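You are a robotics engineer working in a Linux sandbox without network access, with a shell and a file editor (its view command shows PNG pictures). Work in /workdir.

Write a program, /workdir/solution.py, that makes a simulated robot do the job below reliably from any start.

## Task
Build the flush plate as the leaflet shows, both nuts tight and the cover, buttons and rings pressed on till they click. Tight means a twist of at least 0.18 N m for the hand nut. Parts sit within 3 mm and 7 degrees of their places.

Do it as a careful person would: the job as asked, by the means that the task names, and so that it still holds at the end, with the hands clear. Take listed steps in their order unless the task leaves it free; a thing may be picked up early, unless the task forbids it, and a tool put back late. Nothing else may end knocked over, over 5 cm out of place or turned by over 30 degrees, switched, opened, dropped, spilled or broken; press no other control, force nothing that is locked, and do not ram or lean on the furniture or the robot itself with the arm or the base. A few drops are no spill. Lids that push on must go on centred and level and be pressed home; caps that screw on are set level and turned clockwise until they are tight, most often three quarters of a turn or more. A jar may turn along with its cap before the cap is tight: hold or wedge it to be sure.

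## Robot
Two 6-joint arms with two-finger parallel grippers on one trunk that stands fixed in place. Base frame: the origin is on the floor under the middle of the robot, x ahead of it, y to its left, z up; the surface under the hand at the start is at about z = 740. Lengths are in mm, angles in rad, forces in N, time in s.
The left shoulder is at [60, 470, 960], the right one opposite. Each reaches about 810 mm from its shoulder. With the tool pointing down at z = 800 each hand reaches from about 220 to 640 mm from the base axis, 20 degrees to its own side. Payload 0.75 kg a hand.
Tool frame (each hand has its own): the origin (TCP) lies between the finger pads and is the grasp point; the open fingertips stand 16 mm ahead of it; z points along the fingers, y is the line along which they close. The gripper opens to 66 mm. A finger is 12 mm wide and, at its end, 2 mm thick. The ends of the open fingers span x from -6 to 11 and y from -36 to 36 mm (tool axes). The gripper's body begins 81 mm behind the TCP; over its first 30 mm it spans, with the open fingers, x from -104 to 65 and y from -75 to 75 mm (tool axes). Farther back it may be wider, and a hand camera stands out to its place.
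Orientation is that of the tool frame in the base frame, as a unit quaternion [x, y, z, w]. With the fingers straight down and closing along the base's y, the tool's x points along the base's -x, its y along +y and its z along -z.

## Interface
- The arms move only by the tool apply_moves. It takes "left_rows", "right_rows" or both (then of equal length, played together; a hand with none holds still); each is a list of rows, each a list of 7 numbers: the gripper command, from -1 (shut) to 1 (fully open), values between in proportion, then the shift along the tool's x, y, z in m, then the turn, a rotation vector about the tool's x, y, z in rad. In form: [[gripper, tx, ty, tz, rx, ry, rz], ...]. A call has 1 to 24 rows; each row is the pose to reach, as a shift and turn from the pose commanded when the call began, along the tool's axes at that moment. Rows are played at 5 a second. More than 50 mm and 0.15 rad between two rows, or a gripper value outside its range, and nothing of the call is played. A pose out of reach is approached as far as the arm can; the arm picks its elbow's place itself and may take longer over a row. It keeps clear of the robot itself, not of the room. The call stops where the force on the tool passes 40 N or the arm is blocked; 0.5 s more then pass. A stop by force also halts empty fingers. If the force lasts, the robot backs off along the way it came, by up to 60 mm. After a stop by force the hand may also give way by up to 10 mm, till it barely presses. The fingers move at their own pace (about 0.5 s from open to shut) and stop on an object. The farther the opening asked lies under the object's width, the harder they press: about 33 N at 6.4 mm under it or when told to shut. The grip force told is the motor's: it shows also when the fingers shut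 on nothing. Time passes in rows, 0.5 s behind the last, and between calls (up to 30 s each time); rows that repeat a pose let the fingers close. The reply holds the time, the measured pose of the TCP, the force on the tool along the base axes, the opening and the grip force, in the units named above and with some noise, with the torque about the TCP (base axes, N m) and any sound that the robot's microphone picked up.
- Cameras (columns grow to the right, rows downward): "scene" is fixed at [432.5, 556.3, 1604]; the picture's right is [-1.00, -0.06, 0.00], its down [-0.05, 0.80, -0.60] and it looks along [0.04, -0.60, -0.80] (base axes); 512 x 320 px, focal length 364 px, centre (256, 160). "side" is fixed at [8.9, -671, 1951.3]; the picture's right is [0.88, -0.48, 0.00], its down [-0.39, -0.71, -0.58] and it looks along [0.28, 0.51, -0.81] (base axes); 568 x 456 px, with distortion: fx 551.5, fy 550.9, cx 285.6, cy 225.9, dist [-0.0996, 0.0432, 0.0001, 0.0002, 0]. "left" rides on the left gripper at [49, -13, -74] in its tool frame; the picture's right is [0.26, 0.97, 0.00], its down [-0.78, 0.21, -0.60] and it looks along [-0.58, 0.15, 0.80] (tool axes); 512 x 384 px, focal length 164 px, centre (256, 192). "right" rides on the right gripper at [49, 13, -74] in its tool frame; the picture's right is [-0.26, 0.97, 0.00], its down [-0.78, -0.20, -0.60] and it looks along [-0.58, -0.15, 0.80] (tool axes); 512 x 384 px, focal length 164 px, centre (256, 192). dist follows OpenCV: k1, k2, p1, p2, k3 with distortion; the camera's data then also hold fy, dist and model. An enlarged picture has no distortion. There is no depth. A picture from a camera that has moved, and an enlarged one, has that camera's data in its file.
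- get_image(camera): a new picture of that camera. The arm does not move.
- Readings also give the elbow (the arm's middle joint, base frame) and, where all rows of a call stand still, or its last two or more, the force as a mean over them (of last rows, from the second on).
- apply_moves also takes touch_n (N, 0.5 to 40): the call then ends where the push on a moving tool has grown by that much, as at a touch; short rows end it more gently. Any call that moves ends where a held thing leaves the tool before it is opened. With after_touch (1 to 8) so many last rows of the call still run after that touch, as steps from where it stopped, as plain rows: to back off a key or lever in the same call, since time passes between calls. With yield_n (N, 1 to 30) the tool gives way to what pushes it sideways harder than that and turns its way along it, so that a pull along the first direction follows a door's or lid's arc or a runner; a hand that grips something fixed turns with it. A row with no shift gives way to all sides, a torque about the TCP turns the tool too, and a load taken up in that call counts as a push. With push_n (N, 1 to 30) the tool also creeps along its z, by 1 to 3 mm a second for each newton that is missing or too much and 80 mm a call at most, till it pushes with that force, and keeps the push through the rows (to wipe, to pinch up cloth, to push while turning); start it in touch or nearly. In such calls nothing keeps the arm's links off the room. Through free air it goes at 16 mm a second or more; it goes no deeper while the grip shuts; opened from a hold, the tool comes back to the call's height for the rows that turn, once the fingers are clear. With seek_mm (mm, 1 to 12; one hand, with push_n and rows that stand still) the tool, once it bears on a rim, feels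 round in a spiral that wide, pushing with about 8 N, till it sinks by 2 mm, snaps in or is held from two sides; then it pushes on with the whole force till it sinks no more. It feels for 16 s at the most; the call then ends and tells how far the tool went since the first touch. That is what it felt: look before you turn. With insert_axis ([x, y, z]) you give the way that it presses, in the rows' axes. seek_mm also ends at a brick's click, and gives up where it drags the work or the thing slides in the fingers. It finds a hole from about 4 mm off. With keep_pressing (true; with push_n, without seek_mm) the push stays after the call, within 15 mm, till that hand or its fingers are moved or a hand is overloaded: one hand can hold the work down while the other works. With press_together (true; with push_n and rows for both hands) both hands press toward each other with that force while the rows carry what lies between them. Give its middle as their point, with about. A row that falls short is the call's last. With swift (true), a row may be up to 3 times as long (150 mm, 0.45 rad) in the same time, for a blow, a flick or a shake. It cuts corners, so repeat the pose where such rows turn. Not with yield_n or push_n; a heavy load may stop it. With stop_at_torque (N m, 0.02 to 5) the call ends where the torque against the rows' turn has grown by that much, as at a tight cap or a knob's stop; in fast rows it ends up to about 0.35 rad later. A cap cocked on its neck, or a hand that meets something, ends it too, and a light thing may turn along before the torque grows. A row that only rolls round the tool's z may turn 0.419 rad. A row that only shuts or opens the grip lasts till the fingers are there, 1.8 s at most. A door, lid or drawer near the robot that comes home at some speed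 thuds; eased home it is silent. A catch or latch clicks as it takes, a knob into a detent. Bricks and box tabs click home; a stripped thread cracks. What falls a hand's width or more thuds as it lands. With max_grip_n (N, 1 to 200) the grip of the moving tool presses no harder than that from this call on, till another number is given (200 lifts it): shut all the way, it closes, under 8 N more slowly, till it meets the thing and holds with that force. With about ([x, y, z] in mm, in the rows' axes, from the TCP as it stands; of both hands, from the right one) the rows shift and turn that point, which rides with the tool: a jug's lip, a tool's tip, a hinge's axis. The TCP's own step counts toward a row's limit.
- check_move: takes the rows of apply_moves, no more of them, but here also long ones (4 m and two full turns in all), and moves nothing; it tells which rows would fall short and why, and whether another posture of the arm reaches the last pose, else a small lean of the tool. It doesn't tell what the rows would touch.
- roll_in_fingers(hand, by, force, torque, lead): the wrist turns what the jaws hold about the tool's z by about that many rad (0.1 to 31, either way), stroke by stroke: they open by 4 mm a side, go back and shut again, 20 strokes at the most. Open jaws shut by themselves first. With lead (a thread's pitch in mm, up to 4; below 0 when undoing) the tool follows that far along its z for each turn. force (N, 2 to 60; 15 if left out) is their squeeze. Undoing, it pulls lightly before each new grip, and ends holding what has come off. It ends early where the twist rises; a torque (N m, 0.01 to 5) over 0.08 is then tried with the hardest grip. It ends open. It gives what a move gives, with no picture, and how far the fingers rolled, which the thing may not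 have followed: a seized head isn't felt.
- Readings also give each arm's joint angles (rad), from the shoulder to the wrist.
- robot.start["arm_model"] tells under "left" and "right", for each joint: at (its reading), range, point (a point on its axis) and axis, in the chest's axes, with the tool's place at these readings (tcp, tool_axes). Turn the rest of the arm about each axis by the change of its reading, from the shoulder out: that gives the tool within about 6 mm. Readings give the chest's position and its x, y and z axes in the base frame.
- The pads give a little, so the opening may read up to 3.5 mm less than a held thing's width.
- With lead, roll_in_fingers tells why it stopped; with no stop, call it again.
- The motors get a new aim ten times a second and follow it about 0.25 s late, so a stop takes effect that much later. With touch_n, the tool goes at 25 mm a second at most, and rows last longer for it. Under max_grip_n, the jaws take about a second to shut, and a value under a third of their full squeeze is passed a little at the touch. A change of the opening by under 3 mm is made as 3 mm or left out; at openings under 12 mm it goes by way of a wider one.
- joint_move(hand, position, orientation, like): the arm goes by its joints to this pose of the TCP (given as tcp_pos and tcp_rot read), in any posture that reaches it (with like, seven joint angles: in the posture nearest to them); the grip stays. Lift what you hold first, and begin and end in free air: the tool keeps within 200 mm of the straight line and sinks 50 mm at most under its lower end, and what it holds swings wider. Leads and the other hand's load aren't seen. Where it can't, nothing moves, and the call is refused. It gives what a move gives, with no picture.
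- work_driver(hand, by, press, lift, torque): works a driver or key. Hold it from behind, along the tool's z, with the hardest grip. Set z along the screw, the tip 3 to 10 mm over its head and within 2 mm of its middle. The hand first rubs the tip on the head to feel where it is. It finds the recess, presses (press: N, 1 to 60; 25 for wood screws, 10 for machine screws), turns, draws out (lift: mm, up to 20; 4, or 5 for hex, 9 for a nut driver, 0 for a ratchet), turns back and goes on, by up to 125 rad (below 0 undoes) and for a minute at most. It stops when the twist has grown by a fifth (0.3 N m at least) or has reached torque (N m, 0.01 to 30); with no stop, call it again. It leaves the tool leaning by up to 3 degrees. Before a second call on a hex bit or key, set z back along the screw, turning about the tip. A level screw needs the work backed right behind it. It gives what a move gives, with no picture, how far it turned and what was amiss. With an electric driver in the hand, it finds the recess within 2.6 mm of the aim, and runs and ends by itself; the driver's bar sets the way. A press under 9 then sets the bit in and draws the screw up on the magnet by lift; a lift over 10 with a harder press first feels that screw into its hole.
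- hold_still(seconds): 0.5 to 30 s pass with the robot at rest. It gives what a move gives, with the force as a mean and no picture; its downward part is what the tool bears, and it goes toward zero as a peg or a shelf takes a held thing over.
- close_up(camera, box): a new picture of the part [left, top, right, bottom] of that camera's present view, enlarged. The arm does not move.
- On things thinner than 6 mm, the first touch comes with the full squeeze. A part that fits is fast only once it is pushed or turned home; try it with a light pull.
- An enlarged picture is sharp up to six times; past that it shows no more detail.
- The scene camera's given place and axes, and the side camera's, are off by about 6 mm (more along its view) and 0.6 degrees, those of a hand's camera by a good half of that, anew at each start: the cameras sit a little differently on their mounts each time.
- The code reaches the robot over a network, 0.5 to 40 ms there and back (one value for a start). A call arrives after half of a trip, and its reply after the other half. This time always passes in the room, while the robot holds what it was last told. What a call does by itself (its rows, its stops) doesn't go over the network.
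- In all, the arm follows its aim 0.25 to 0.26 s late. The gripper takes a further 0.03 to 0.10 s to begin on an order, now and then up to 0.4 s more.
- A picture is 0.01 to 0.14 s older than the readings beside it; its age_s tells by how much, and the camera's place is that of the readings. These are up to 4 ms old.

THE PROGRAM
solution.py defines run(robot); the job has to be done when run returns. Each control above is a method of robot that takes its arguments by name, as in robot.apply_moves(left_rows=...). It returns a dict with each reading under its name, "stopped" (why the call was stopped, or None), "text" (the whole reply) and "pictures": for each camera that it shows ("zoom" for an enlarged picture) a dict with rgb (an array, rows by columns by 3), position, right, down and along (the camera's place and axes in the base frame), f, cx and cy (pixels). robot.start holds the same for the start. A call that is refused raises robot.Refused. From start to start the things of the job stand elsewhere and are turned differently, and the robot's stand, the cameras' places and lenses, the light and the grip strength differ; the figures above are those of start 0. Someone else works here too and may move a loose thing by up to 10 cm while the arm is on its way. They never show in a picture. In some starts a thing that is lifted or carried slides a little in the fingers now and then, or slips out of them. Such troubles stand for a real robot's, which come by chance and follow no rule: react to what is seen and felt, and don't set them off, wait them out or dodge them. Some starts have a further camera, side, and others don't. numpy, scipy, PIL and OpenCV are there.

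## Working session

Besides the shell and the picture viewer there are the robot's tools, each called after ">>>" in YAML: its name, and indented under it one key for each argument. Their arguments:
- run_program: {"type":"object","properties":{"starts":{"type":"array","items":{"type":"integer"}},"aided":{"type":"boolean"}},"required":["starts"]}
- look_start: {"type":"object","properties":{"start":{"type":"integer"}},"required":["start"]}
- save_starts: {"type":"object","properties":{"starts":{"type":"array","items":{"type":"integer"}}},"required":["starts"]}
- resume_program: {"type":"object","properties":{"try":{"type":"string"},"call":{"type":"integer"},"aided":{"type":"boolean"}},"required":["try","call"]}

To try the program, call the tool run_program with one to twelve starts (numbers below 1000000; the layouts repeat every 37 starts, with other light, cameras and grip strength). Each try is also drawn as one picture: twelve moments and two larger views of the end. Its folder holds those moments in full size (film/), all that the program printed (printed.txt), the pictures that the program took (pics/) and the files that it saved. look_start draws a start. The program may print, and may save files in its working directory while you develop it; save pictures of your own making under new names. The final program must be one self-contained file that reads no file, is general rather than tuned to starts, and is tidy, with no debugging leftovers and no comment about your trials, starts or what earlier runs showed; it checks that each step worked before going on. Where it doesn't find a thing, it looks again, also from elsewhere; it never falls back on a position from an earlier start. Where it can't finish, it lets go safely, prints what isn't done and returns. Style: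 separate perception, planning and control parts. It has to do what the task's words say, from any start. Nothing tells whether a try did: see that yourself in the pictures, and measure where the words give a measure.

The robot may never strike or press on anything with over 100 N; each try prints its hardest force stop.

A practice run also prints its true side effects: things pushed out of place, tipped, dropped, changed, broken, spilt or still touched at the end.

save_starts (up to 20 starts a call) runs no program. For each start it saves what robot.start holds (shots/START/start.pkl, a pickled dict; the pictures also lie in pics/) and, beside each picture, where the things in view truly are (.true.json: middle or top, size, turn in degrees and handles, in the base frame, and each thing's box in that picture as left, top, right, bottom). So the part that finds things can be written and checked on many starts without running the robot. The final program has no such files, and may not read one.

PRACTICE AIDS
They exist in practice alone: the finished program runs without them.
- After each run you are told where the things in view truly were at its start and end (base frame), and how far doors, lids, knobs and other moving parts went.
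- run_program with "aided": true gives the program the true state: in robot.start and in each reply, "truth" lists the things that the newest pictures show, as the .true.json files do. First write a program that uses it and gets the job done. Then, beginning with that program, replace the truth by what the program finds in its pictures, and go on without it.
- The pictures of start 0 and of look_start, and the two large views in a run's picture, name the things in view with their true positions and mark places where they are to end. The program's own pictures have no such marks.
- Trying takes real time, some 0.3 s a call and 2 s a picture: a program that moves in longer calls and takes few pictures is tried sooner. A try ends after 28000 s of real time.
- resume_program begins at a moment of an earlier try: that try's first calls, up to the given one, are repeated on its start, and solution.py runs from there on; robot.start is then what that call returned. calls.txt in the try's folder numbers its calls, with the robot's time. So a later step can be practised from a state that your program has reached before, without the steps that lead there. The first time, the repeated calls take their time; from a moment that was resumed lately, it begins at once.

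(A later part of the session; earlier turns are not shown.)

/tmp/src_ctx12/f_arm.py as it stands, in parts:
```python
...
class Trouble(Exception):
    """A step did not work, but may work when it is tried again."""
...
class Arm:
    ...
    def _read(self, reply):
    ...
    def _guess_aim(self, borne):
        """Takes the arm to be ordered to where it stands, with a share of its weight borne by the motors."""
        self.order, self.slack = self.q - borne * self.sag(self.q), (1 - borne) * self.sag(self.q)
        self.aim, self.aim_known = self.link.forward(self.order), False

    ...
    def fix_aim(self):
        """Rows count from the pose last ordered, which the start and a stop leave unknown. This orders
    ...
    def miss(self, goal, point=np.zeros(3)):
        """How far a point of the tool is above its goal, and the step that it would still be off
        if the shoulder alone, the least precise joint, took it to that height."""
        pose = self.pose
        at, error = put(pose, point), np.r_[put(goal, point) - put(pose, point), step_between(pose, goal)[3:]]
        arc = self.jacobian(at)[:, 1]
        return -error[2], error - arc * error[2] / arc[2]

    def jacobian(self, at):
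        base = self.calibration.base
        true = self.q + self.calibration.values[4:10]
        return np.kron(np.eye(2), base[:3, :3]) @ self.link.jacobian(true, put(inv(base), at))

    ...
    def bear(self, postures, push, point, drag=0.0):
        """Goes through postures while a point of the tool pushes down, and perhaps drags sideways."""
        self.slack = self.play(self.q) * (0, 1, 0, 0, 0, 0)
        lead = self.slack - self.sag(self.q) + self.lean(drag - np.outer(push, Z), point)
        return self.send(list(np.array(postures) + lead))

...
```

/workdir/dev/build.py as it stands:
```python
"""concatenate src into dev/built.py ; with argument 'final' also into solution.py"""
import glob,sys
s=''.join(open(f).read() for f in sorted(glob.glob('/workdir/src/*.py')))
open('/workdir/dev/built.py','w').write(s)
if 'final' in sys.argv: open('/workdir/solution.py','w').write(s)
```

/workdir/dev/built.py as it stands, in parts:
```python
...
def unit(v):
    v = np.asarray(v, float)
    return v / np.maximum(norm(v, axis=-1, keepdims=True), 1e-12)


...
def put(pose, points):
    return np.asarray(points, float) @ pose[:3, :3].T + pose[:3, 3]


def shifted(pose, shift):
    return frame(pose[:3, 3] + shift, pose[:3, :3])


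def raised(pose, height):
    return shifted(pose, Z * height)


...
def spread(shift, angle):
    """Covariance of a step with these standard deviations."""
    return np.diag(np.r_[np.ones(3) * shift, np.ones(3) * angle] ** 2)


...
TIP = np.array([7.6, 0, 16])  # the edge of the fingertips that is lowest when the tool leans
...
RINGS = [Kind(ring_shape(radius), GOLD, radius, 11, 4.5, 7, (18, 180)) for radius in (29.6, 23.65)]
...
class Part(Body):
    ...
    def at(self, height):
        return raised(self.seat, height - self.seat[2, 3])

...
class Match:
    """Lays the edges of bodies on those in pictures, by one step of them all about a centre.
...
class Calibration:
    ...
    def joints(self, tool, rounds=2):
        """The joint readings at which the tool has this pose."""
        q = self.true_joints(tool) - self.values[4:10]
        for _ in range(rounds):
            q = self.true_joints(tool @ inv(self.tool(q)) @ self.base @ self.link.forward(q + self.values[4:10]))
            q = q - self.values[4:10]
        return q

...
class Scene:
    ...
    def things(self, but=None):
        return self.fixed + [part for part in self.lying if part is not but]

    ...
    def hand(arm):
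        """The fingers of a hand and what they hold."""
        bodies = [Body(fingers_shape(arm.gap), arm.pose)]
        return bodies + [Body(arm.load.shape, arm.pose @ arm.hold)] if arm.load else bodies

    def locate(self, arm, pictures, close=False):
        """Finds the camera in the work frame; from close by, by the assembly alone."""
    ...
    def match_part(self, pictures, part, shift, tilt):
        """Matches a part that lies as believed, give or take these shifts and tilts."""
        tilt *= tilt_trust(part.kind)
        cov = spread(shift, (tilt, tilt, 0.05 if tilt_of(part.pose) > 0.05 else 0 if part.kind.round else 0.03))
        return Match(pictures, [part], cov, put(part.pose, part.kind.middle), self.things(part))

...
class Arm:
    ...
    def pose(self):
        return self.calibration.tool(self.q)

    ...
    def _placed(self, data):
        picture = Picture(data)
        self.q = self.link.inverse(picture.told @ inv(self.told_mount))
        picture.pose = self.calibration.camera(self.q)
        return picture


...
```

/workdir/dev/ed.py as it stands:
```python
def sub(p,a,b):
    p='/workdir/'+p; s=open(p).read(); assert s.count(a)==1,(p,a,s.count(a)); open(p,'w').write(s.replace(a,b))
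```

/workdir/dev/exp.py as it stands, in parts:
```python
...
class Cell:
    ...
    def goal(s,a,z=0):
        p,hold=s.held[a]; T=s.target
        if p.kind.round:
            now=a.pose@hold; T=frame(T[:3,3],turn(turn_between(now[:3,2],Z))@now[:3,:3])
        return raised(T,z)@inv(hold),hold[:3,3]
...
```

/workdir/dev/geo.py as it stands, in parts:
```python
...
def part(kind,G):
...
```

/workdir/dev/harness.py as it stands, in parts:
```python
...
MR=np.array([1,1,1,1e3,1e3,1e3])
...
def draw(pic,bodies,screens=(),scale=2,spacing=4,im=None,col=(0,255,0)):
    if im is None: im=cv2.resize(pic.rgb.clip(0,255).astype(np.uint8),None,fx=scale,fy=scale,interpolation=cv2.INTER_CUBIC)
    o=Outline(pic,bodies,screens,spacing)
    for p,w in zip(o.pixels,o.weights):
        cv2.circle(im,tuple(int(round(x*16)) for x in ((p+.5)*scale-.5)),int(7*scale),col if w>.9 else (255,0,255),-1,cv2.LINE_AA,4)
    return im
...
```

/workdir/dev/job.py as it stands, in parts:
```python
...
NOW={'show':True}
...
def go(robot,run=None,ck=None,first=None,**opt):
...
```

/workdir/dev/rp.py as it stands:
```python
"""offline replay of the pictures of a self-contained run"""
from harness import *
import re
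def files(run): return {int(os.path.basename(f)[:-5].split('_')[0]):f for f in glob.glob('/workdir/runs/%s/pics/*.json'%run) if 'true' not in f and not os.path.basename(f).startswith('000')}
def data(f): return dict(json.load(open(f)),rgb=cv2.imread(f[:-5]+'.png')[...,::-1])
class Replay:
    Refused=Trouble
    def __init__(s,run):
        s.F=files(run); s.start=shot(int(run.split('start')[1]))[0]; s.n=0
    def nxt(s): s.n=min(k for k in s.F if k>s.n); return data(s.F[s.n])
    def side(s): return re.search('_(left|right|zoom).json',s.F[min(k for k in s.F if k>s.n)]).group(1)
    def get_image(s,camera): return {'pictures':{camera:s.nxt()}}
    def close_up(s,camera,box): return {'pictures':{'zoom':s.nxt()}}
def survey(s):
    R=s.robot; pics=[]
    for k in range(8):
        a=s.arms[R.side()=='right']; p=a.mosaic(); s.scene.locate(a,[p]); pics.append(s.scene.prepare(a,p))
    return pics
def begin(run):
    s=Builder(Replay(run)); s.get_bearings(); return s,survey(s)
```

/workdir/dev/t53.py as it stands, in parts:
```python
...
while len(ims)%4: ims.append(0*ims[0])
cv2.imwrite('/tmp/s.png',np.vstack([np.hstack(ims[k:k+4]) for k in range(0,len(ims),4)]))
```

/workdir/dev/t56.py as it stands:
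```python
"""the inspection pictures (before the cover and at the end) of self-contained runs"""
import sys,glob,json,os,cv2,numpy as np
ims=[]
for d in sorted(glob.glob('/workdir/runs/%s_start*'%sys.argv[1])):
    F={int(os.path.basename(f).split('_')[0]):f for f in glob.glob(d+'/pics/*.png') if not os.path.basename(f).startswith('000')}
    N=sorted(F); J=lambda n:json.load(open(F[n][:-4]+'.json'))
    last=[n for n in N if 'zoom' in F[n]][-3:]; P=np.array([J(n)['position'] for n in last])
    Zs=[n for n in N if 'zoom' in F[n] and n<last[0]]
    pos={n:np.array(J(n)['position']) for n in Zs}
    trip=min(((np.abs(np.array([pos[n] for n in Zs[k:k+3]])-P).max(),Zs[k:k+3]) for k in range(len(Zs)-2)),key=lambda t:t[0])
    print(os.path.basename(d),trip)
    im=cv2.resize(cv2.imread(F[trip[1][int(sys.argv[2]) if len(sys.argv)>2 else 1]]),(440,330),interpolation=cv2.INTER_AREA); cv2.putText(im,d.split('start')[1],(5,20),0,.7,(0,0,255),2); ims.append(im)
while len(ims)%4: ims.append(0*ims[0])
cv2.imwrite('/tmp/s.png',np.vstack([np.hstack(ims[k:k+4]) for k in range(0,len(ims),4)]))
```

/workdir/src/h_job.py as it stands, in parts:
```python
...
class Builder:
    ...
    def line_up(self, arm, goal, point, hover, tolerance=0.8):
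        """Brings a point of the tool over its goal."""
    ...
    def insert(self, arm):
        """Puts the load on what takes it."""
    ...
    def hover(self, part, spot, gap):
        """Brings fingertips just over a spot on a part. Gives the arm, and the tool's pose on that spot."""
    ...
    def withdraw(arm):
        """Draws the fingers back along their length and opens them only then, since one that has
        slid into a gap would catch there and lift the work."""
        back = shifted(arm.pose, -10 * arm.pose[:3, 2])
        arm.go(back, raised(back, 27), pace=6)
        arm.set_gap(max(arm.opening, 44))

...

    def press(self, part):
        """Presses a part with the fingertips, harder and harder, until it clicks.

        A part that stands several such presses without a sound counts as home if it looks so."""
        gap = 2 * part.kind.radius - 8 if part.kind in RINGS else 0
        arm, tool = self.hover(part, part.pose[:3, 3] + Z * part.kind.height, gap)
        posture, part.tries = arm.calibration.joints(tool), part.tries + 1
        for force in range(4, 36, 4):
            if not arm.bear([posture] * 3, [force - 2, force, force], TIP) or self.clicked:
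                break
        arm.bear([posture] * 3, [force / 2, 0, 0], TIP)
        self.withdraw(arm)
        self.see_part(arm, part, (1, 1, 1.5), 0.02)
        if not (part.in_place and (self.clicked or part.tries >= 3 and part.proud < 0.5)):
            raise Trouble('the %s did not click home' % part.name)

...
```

```bash
cd /workdir/dev && cat > t61.py <<'E'
from rp import *
s,pics=begin('064_start555026'); R=s.robot; a=s.arms[0]
P=s.scene.parts
for p in P[:10]: p.pose,p.seated=p.seat,True
def pic(n,run=None):
    d=data(files(run)[n] if run else R.F[n]); return a._placed(d)
def look(ns,close=True,gap=66):
    a.gap=gap; ps=[pic(n) for n in ns]; s.scene.locate(a,ps,close); return ps
P[9].pose=None;P[9].seated=False
look((634,635),gap=50);look((637,638),gap=0);look((648,649),gap=44)
P[9].pose,P[9].seated=P[9].seat,True
look((695,696),gap=0);look((704,705),gap=44);look((707,708),False);look((716,717),False,58);look((720,721),False,58);look((724,725,726),True,58)
look((740,741),False,66);look((743,744),gap=51)
P[10].pose,P[10].seated=P[10].seat,True
look((754,755),gap=51)
ring=P[11]; ring.pose=ring.at(42)
ps=look((801,802),gap=39)
m=s.scene.match_part(ps[1:],ring,(2,2,1),.02); print('ring in 802',m.step*MR,m.share)
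print('tip at hover',put(a.pose,TIP),'y axis',a.pose[:3,1],'z',a.pose[:3,2])
ims=[draw(ps[1],s.scene.things()+s.scene.hand(a),scale=1.5)]
for run in ('065','066','067'):
    F=files(run+'_start555026'); n=[k for k in F if 'left' in F[k]][-1]; p=pic(n,run+'_start555026')
    y=unit(a.pose[:3,1]*(1,1,0)); x=np.cross(y,Z); d=put(a.pose,TIP)-ring.seat[:3,3]
    print(run,'believed tip off seat: along %.1f across %.1f z %.1f'%(d@x,d@y,d[2]))
    p.screens=s.scene.hand(a)
    m=Match([p],[ring],spread((2,2,1),.01),ring.pose[:3,3],s.scene.things(ring)); print('   ring seen off its place: along %.1f across %.1f z %.1f'%(m.step[:3]@x,m.step[:3]@y,m.step[2]),m.share)
    im=draw(p,s.scene.things()+s.scene.hand(a),scale=8,spacing=1.5)[105*8:195*8,196*8:316*8]; ims.append(cv2.resize(im,(768,576),interpolation=cv2.INTER_AREA))
cv2.imwrite('/tmp/s.png',np.vstack([np.hstack(ims[:2]),np.hstack(ims[2:])])[...,::-1])
E
python t61.py
```

```text
ring in 802 [ 0.46 -0.32 -0.11 -0.77  0.32  0.  ] 0.8878257146164302
tip at hover [ -1.1  -40.01  78.22] y axis [ 0.5   0.87 -0.  ] z [ 0.5  -0.29 -0.82]
065 believed tip off seat: along 0.1 across 2.5 z 12.9
   ring seen off its place: along 0.2 across 0.1 z -0.2 0.8881091099943039
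066 believed tip off seat: along -3.3 across 3.5 z 11.3
   ring seen off its place: along -0.8 across -0.3 z -0.4 0.7101865331699819
067 believed tip off seat: along -1.2 across 3.6 z 10.3
   ring seen off its place: along 0.0 across -0.3 z 0.6 0.8361054754257202
```

View /tmp/s.png

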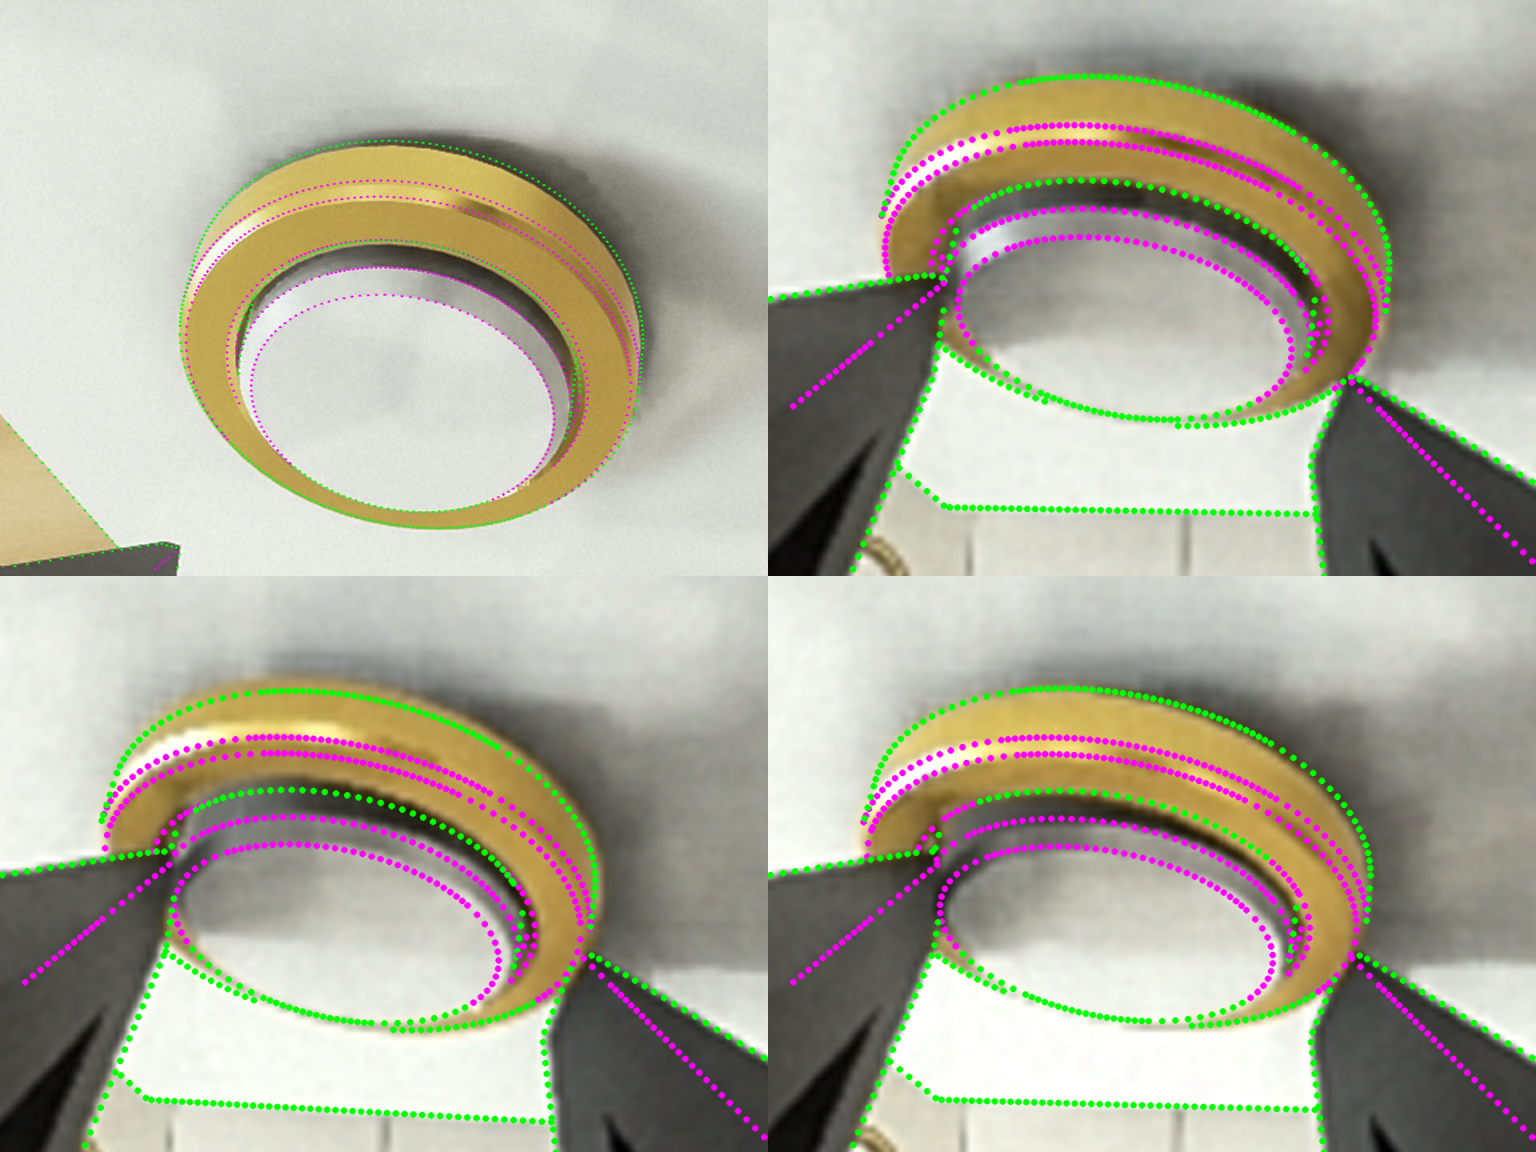

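```bash
cd /workdir && cat dev/ed.py && python - <<'E'
import sys; sys.path.insert(0,'dev')
from ed import sub
sub('src/h_job.py','''    def press(self, part):
        """Presses a part with the fingertips, harder and harder, until it clicks.

        A part that stands several such presses without a sound counts as home if it looks so."""
        gap = 2 * part.kind.radius - 8 if part.kind in RINGS else 0
        arm, tool = self.hover(part, part.pose[:3, 3] + Z * part.kind.height, gap)
        posture, part.tries = arm.calibration.joints(tool), part.tries + 1
        for force in range(4, 36, 4):
            if not arm.bear([posture] * 3, [force - 2, force, force], TIP) or self.clicked:
                break
        arm.bear''','''    def touch(self, arm, tool, leeway):
        """Sets the fingertips lightly on their spot, and anew where they land too far to one side."""
        for _ in range(6):
            if arm.astray(tool) < leeway:
                arm.bear([arm.calibration.joints(tool)] * 3, [2, 4, 4], TIP)
                if arm.astray(tool) < leeway:
                    return
                arm.go(raised(tool, 6), pace=6)
            self.line_up(arm, raised(tool, 2), TIP, 4)
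        self.withdraw(arm)
        raise Trouble('the fingertips do not land on their spot')

    def press(self, part):
        """Presses a part with the fingertips, harder and harder, until it clicks. On a ring they stand
        near its outer edge, since one that slips inward wedges beside the button.

        A part that stands several full presses without a sound counts as home if it looks so."""
        gap, leeway = (2 * part.kind.radius - 6, 1.2) if part.kind in RINGS else (0, 4.0)
        arm, tool = self.hover(part, put(part.at(part.pose[2, 3]), Z * part.kind.height), gap)
        self.touch(arm, tool, leeway)
        posture = arm.calibration.joints(tool)
        for force in range(8, 36, 4):
            arm.bear([posture] * 3, [force - 2, force, force], TIP)
            if self.clicked or arm.stopped or arm.astray(tool) > 2 * leeway:
                break
        part.tries += force > 24
        arm.bear''')
sub('src/f_arm.py','''    def jacobian(self, at):''','''    def astray(self, goal):
        """How far the fingertips are off their goal along the line between them."""
        return abs(self.miss(goal, TIP)[1][:3] @ goal[:3, 1])

    def jacobian(self, at):''')
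E
python dev/build.py && cd dev && sed -i 's/^m=s.scene.match_part(ps\[1:\],ring/os.makedirs("\/workdir\/runs\/064_start555026",exist_ok=True); os.chdir("\/workdir\/runs\/064_start555026"); s.robot.n=749; s.o=np.array([571,68,749.]); dump(s,"press")\n&/' t61.py && python t61.py && ls ../runs/064_start555026 && cat > /workdir/solution.py <<'E'
import sys,os; sys.path.insert(0,'/workdir/dev')
from job import *
def first(s):
    r=s.robot.hold_still(seconds=.5)
    for a in s.arms: a._read(r); a._guess_aim(1); a.load=None
    s.arms[1].parked=True; s.arms[0].parked=False; a=s.arms[0]; a.opening=a.gap
    ring=s.scene.parts[11]; rng=NOW['rng']; NOW['show']=False
    def signed(tool): return a.miss(tool,TIP)[1][:3]@tool[:3,1]
    for k in range(14):
        a.fix_aim() if not a.aim_known else None
        a.go(shifted(raised(ring.seat,0)@np.eye(4) if 0 else a.pose,np.r_[rng.uniform(-25,5),rng.uniform(-30,30),45]))
        arm,tool=s.hover(ring,put(ring.at(42),Z*11),41.3)
        e0=signed(tool); n=s.robot.n
        try: s.touch(arm,tool,1.2); ok=True
        except Trouble: ok=False
        print('LAND',k,arm.side,'hover %.1f touch %.1f'%(e0,signed(tool)),'calls',s.robot.n-n,ok,'gap',a.gap,'h %.1f'%a.miss(tool,TIP)[0],'Fz',a.force[2])
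        s.withdraw(arm)
    NOW['show']=True
def run(robot):
    go(robot,'064_start555026','press',first)
E
```

```text
def sub(p,a,b):
    p='/workdir/'+p; s=open(p).read(); assert s.count(a)==1,(p,a,s.count(a)); open(p,'w').write(s.replace(a,b))
ring in 802 [ 0.46 -0.32 -0.11 -0.77  0.32  0.  ] 0.8878257146164302
tip at hover [ -1.1  -40.01  78.22] y axis [ 0.5   0.87 -0.  ] z [ 0.5  -0.29 -0.82]
065 believed tip off seat: along 0.1 across 2.5 z 12.9
   ring seen off its place: along 0.2 across 0.1 z -0.2 0.8881091099943039
066 believed tip off seat: along -3.3 across 3.5 z 11.3
   ring seen off its place: along -0.8 across -0.3 z -0.4 0.7101865331699819
067 believed tip off seat: along -1.2 across 3.6 z 10.3
   ring seen off its place: along 0.0 across -0.3 z 0.6 0.8361054754257202
calls.txt
ck_0749_press.pkl
film
film.png
pics
printed.txt
solution.py
```

>>> resume_program:
  try: "064_start555026"
  call: 749
  aided: true

```text
start 555026: the program ran to its end; ended at 1264 s after 164 calls; force stops 0; side effects: none; picture: runs/070_start555026/film.png
truly, at the start (base frame, mm): cross brace middle [707.0, 305.0, 764.0], turned -90.0 degrees; red push rod middle [462.0, 41.0, 766.0], turned -118.0 degrees; return spring middle [448.0, 105.0, 756.0], turned 100.0 degrees; blue push rod middle [519.0, 234.0, 766.0], turned 66.0 degrees; return spring middle [499.0, 378.0, 756.0], turned 17.0 degrees; hand nut middle [475.0, 253.0, 757.0], turned -145.0 degrees; large flush button middle [424.0, -59.0, 761.0], turned 139.0 degrees; hand nut middle [591.0, 372.0, 757.0], turned 126.0 degrees; small flush button middle [447.0, -170.0, 761.0], turned 134.0 degrees; cover plate middle [596.0, -169.0, 767.0], turned -90.0 degrees; large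 trim ring middle [600.0, 261.0, 754.0], turned -115.0 degrees; small trim ring middle [443.0, -244.0, 754.0], turned -66.0 degrees; back plate middle [572.0, 65.0, 769.0], turned -90.0 degrees; flush plate board middle [602.0, 55.0, 749.0], turned -90.0 degrees; guest soap middle [485.0, -330.0, 751.0], turned -90.0 degrees; flush plate leaflet middle [734.0, -5.0, 897.0], turned -90.0 degrees
truly, at the end (base frame, mm): cross brace middle [571.0, 68.0, 762.0], turned -90.0 degrees; red push rod middle [571.0, 110.0, 774.0], turned -99.0 degrees; return spring middle [571.0, 111.0, 774.0], turned 115.0 degrees; blue push rod middle [570.0, 26.0, 774.0], turned 35.0 degrees; hand nut middle [529.0, 68.0, 775.0], turned 168.0 degrees; large flush button middle [571.0, 110.0, 793.0], turned 170.0 degrees; hand nut middle [613.0, 68.0, 775.0], turned 86.0 degrees; small flush button middle [570.0, 26.0, 793.0], turned 43.0 degrees; cover plate middle [571.0, 68.0, 777.0], turned -90.0 degrees; large trim ring middle [571.0, 110.0, 796.0], turned -130.0 degrees; small trim ring middle [570.0, 26.0, 796.0], turned -137.0 degrees; guest soap middle [485.0, -330.0, 751.0], turned -90.0 degrees; green guest tray left front ear middle [472.0, -458.0, 741.0], turned to -0.0 degrees (shut 90.0, open 0.0); green guest tray left inner wall middle [548.0, -412.0, 741.0], turned to -0.0 degrees (shut 90.0, open 0.0); green guest tray left wall top middle [548.0, -435.0, 741.0], turned to -0.0 degrees (shut 90.0, open 0.0); green guest tray front wall middle [471.0, -585.0, 741.0], turned to -0.0 degrees (shut 90.0, open 0.0)
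truly, parts that move: green guest tray left inner wall turns from 90 (shut) to 0 (open) degrees: -0 at the start, -0 to -0 on the way, -0 at the end; green guest tray left front ear turns from 90 (shut) to 0 (open) degrees: -0 at the start, -0 to -0 on the way, -0 at the end; green guest tray left wall top turns from 90 (shut) to 0 (open) degrees: -0 at the start, -0 to -0 on the way, -0 at the end; green guest tray front wall turns from 90 (shut) to 0 (open) degrees: -0 at the start, -0 to -0 on the way, -0 at the end
The flush plate is built.;  calls 913 MB 149
```

```bash
cd /workdir; cp dev/solution_063.py solution.py; grep -v "locate\|evidence" runs/070_start555026/o.txt | cut -c1-170
```

```text
   fix_aim left True [-0.11  0.02 -0.11  0.3   0.79 -0.48]
[758]     up 2 h 4.5 [ 0.26  0.83  0.   -8.96 -6.69  2.2 ]
LAND 0 left hover 0.8 touch 0.5 calls 1 True gap 42.0 h 1.4 Fz 10.1
[767]     up 1 h 1.9 [ 0.44 -0.44  0.   -6.91 -9.33  0.14]
LAND 1 left hover 0.0 touch -0.3 calls 1 True gap 41.0 h 1.4 Fz 10.0
[776]     up 1 h 2.2 [ 0.63 -0.77  0.   -8.4  -8.46  3.05]
LAND 2 left hover -0.1 touch -0.9 calls 1 True gap 41.8 h 0.3 Fz 8.5
[786]     up 2 h 4.4 [  0.38  -0.63   0.   -11.83 -11.29  -2.42]
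LAND 3 left hover -0.1 touch -0.1 calls 1 True gap 41.0 h 1.6 Fz 9.0
[795]     up 1 h 3.5 [ 0.69  0.68  0.   -4.82 -5.22  1.  ]
LAND 4 left hover 1.0 touch 0.7 calls 1 True gap 41.0 h 1.4 Fz 9.8
[804]     up 1 h 5.2 [ 0.45  0.41  0.   -7.13 -5.47 -1.95]
[809]     up 3 h 3.4 [-0.09 -0.33  0.   -9.05 -6.19  0.65]
LAND 5 left hover 0.6 touch -0.3 calls 6 True gap 41.0 h 1.7 Fz 9.0
[818]     up 1 h 3.6 [-0.45  0.26  0.   -6.95 -4.37 -2.94]
LAND 6 left hover -0.1 touch 0.1 calls 1 True gap 41.0 h 1.4 Fz 9.4
[827]     up 1 h 3.5 [ 0.23  0.24  0.   -6.59 -5.22 -1.92]
LAND 7 left hover 0.4 touch 0.8 calls 1 True gap 41.0 h 1.4 Fz 9.4
[836]     up 1 h 2.0 [ 0.42 -0.42  0.   -7.77 -5.46  0.26]
LAND 8 left hover 0.0 touch -0.1 calls 1 True gap 41.0 h 1.9 Fz 9.2
[847]     up 3 h 0.4 [ 0.43 -0.45  0.   -0.8  -0.98  1.5 ]
LAND 9 left hover 0.0 touch 0.0 calls 1 True gap 41.0 h 1.9 Fz 9.8
[856]     up 1 h 1.3 [  0.45  -0.94   0.   -10.24  -9.09  -1.53]
LAND 10 left hover -0.3 touch -0.2 calls 1 True gap 41.0 h 1.5 Fz 9.1
[866]     up 2 h 2.5 [ 0.23  0.51  0.   -4.4  -7.86  2.27]
LAND 11 left hover 0.6 touch -0.0 calls 1 True gap 41.0 h 1.4 Fz 9.5
[875]     up 1 h 3.6 [ 0.57  0.27 -0.   -7.17 -7.36  1.39]
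LAND 12 left hover 0.6 touch 0.4 calls 1 True gap 41.0 h 1.6 Fz 9.7
[884]     up 1 h 1.7 [ 0.72  0.27  0.   -6.52 -7.97  1.38]
LAND 13 left hover 0.7 touch 0.8 calls 1 True gap 41.0 h 1.8 Fz 9.0
[887] FIT small trim ring cpu 9 13:47:03 clock 1233.1
[887] PRESS small trim ring
[893]     up 2 h 4.3 [ 0.35  0.31  0.   -8.91 -7.07  5.11]
   HEARD 'snap'
[902]   part small trim ring [ 0.54 -0.11 -1.23 -1.03 -0.33  0.  ] share 0.87 n 0 [  0.54 -42.11  40.77]
     truth small trim ring [ -1. -42.  47.] yaw -137.0 tilt 0 [41. 52.]
[902] INSPECT
[902] CLOSER [ 0.  0. 25.] 65
The flush plate is built.
```

```bash
cd /workdir
python dev/build.py final && awk 'length>120' solution.py; cp solution.py dev/solution_071.py; diff dev/solution_063.py solution.py; cd dev; python t56.py 064 0; python -c "
for n in (36989,205561,287756,444008,444011,444014,444017,444029): print(n,n%37)"
```

```text
1550a1551,1554
>     def astray(self, goal):
>         """How far the fingertips are off their goal along the line between them."""
>         return abs(self.miss(goal, TIP)[1][:3] @ goal[:3, 1])
> 
2035a2040,2051
>     def touch(self, arm, tool, leeway):
>         """Sets the fingertips lightly on their spot, and anew where they land too far to one side."""
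>         for _ in range(6):
>             if arm.astray(tool) < leeway:
>                 arm.bear([arm.calibration.joints(tool)] * 3, [2, 4, 4], TIP)
>                 if arm.astray(tool) < leeway:
>                     return
>                 arm.go(raised(tool, 6), pace=6)
>             self.line_up(arm, raised(tool, 2), TIP, 4)
>         self.withdraw(arm)
>         raise Trouble('the fingertips do not land on their spot')
> 
2037c2053,2054
<         """Presses a part with the fingertips, harder and harder, until it clicks.
---
>         """Presses a part with the fingertips, harder and harder, until it clicks. On a ring they stand
>         near its outer edge, since one that slips inward wedges beside the button.
2039,2044c2056,2063
<         A part that stands several such presses without a sound counts as home if it looks so."""
<         gap = 2 * part.kind.radius - 8 if part.kind in RINGS else 0
<         arm, tool = self.hover(part, part.pose[:3, 3] + Z * part.kind.height, gap)
<         posture, part.tries = arm.calibration.joints(tool), part.tries + 1
<         for force in range(4, 36, 4):
<             if not arm.bear([posture] * 3, [force - 2, force, force], TIP) or self.clicked:
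---
>         A part that stands several full presses without a sound counts as home if it looks so."""
>         gap, leeway = (2 * part.kind.radius - 6, 1.2) if part.kind in RINGS else (0, 4.0)
>         arm, tool = self.hover(part, put(part.at(part.pose[2, 3]), Z * part.kind.height), gap)
>         self.touch(arm, tool, leeway)
>         posture = arm.calibration.joints(tool)
>         for force in range(8, 36, 4):
>             arm.bear([posture] * 3, [force - 2, force, force], TIP)
>             if self.clicked or arm.stopped or arm.astray(tool) > 2 * leeway:
2045a2065
>         part.tries += force > 24
064_start555004 (np.float64(1.3999999999999773), [506, 509, 512])
064_start555005 (np.float64(2.8999999999999773), [513, 516, 519])
064_start555016 (np.float64(2.0), [703, 706, 709])
064_start555020 (np.float64(1.8000000000000114), [626, 629, 632])
064_start555021 (np.float64(7.300000000000068), [631, 634, 637])
064_start555024 (np.float64(1.099999999999966), [599, 602, 605])
064_start555026 (np.float64(3.3999999999999773), [877, 880, 883])
064_start555035 (np.float64(2.1999999999999886), [699, 702, 705])
36989 26
205561 26
287756 7
444008 8
444011 11
444014 14
444017 17
444029 29
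```

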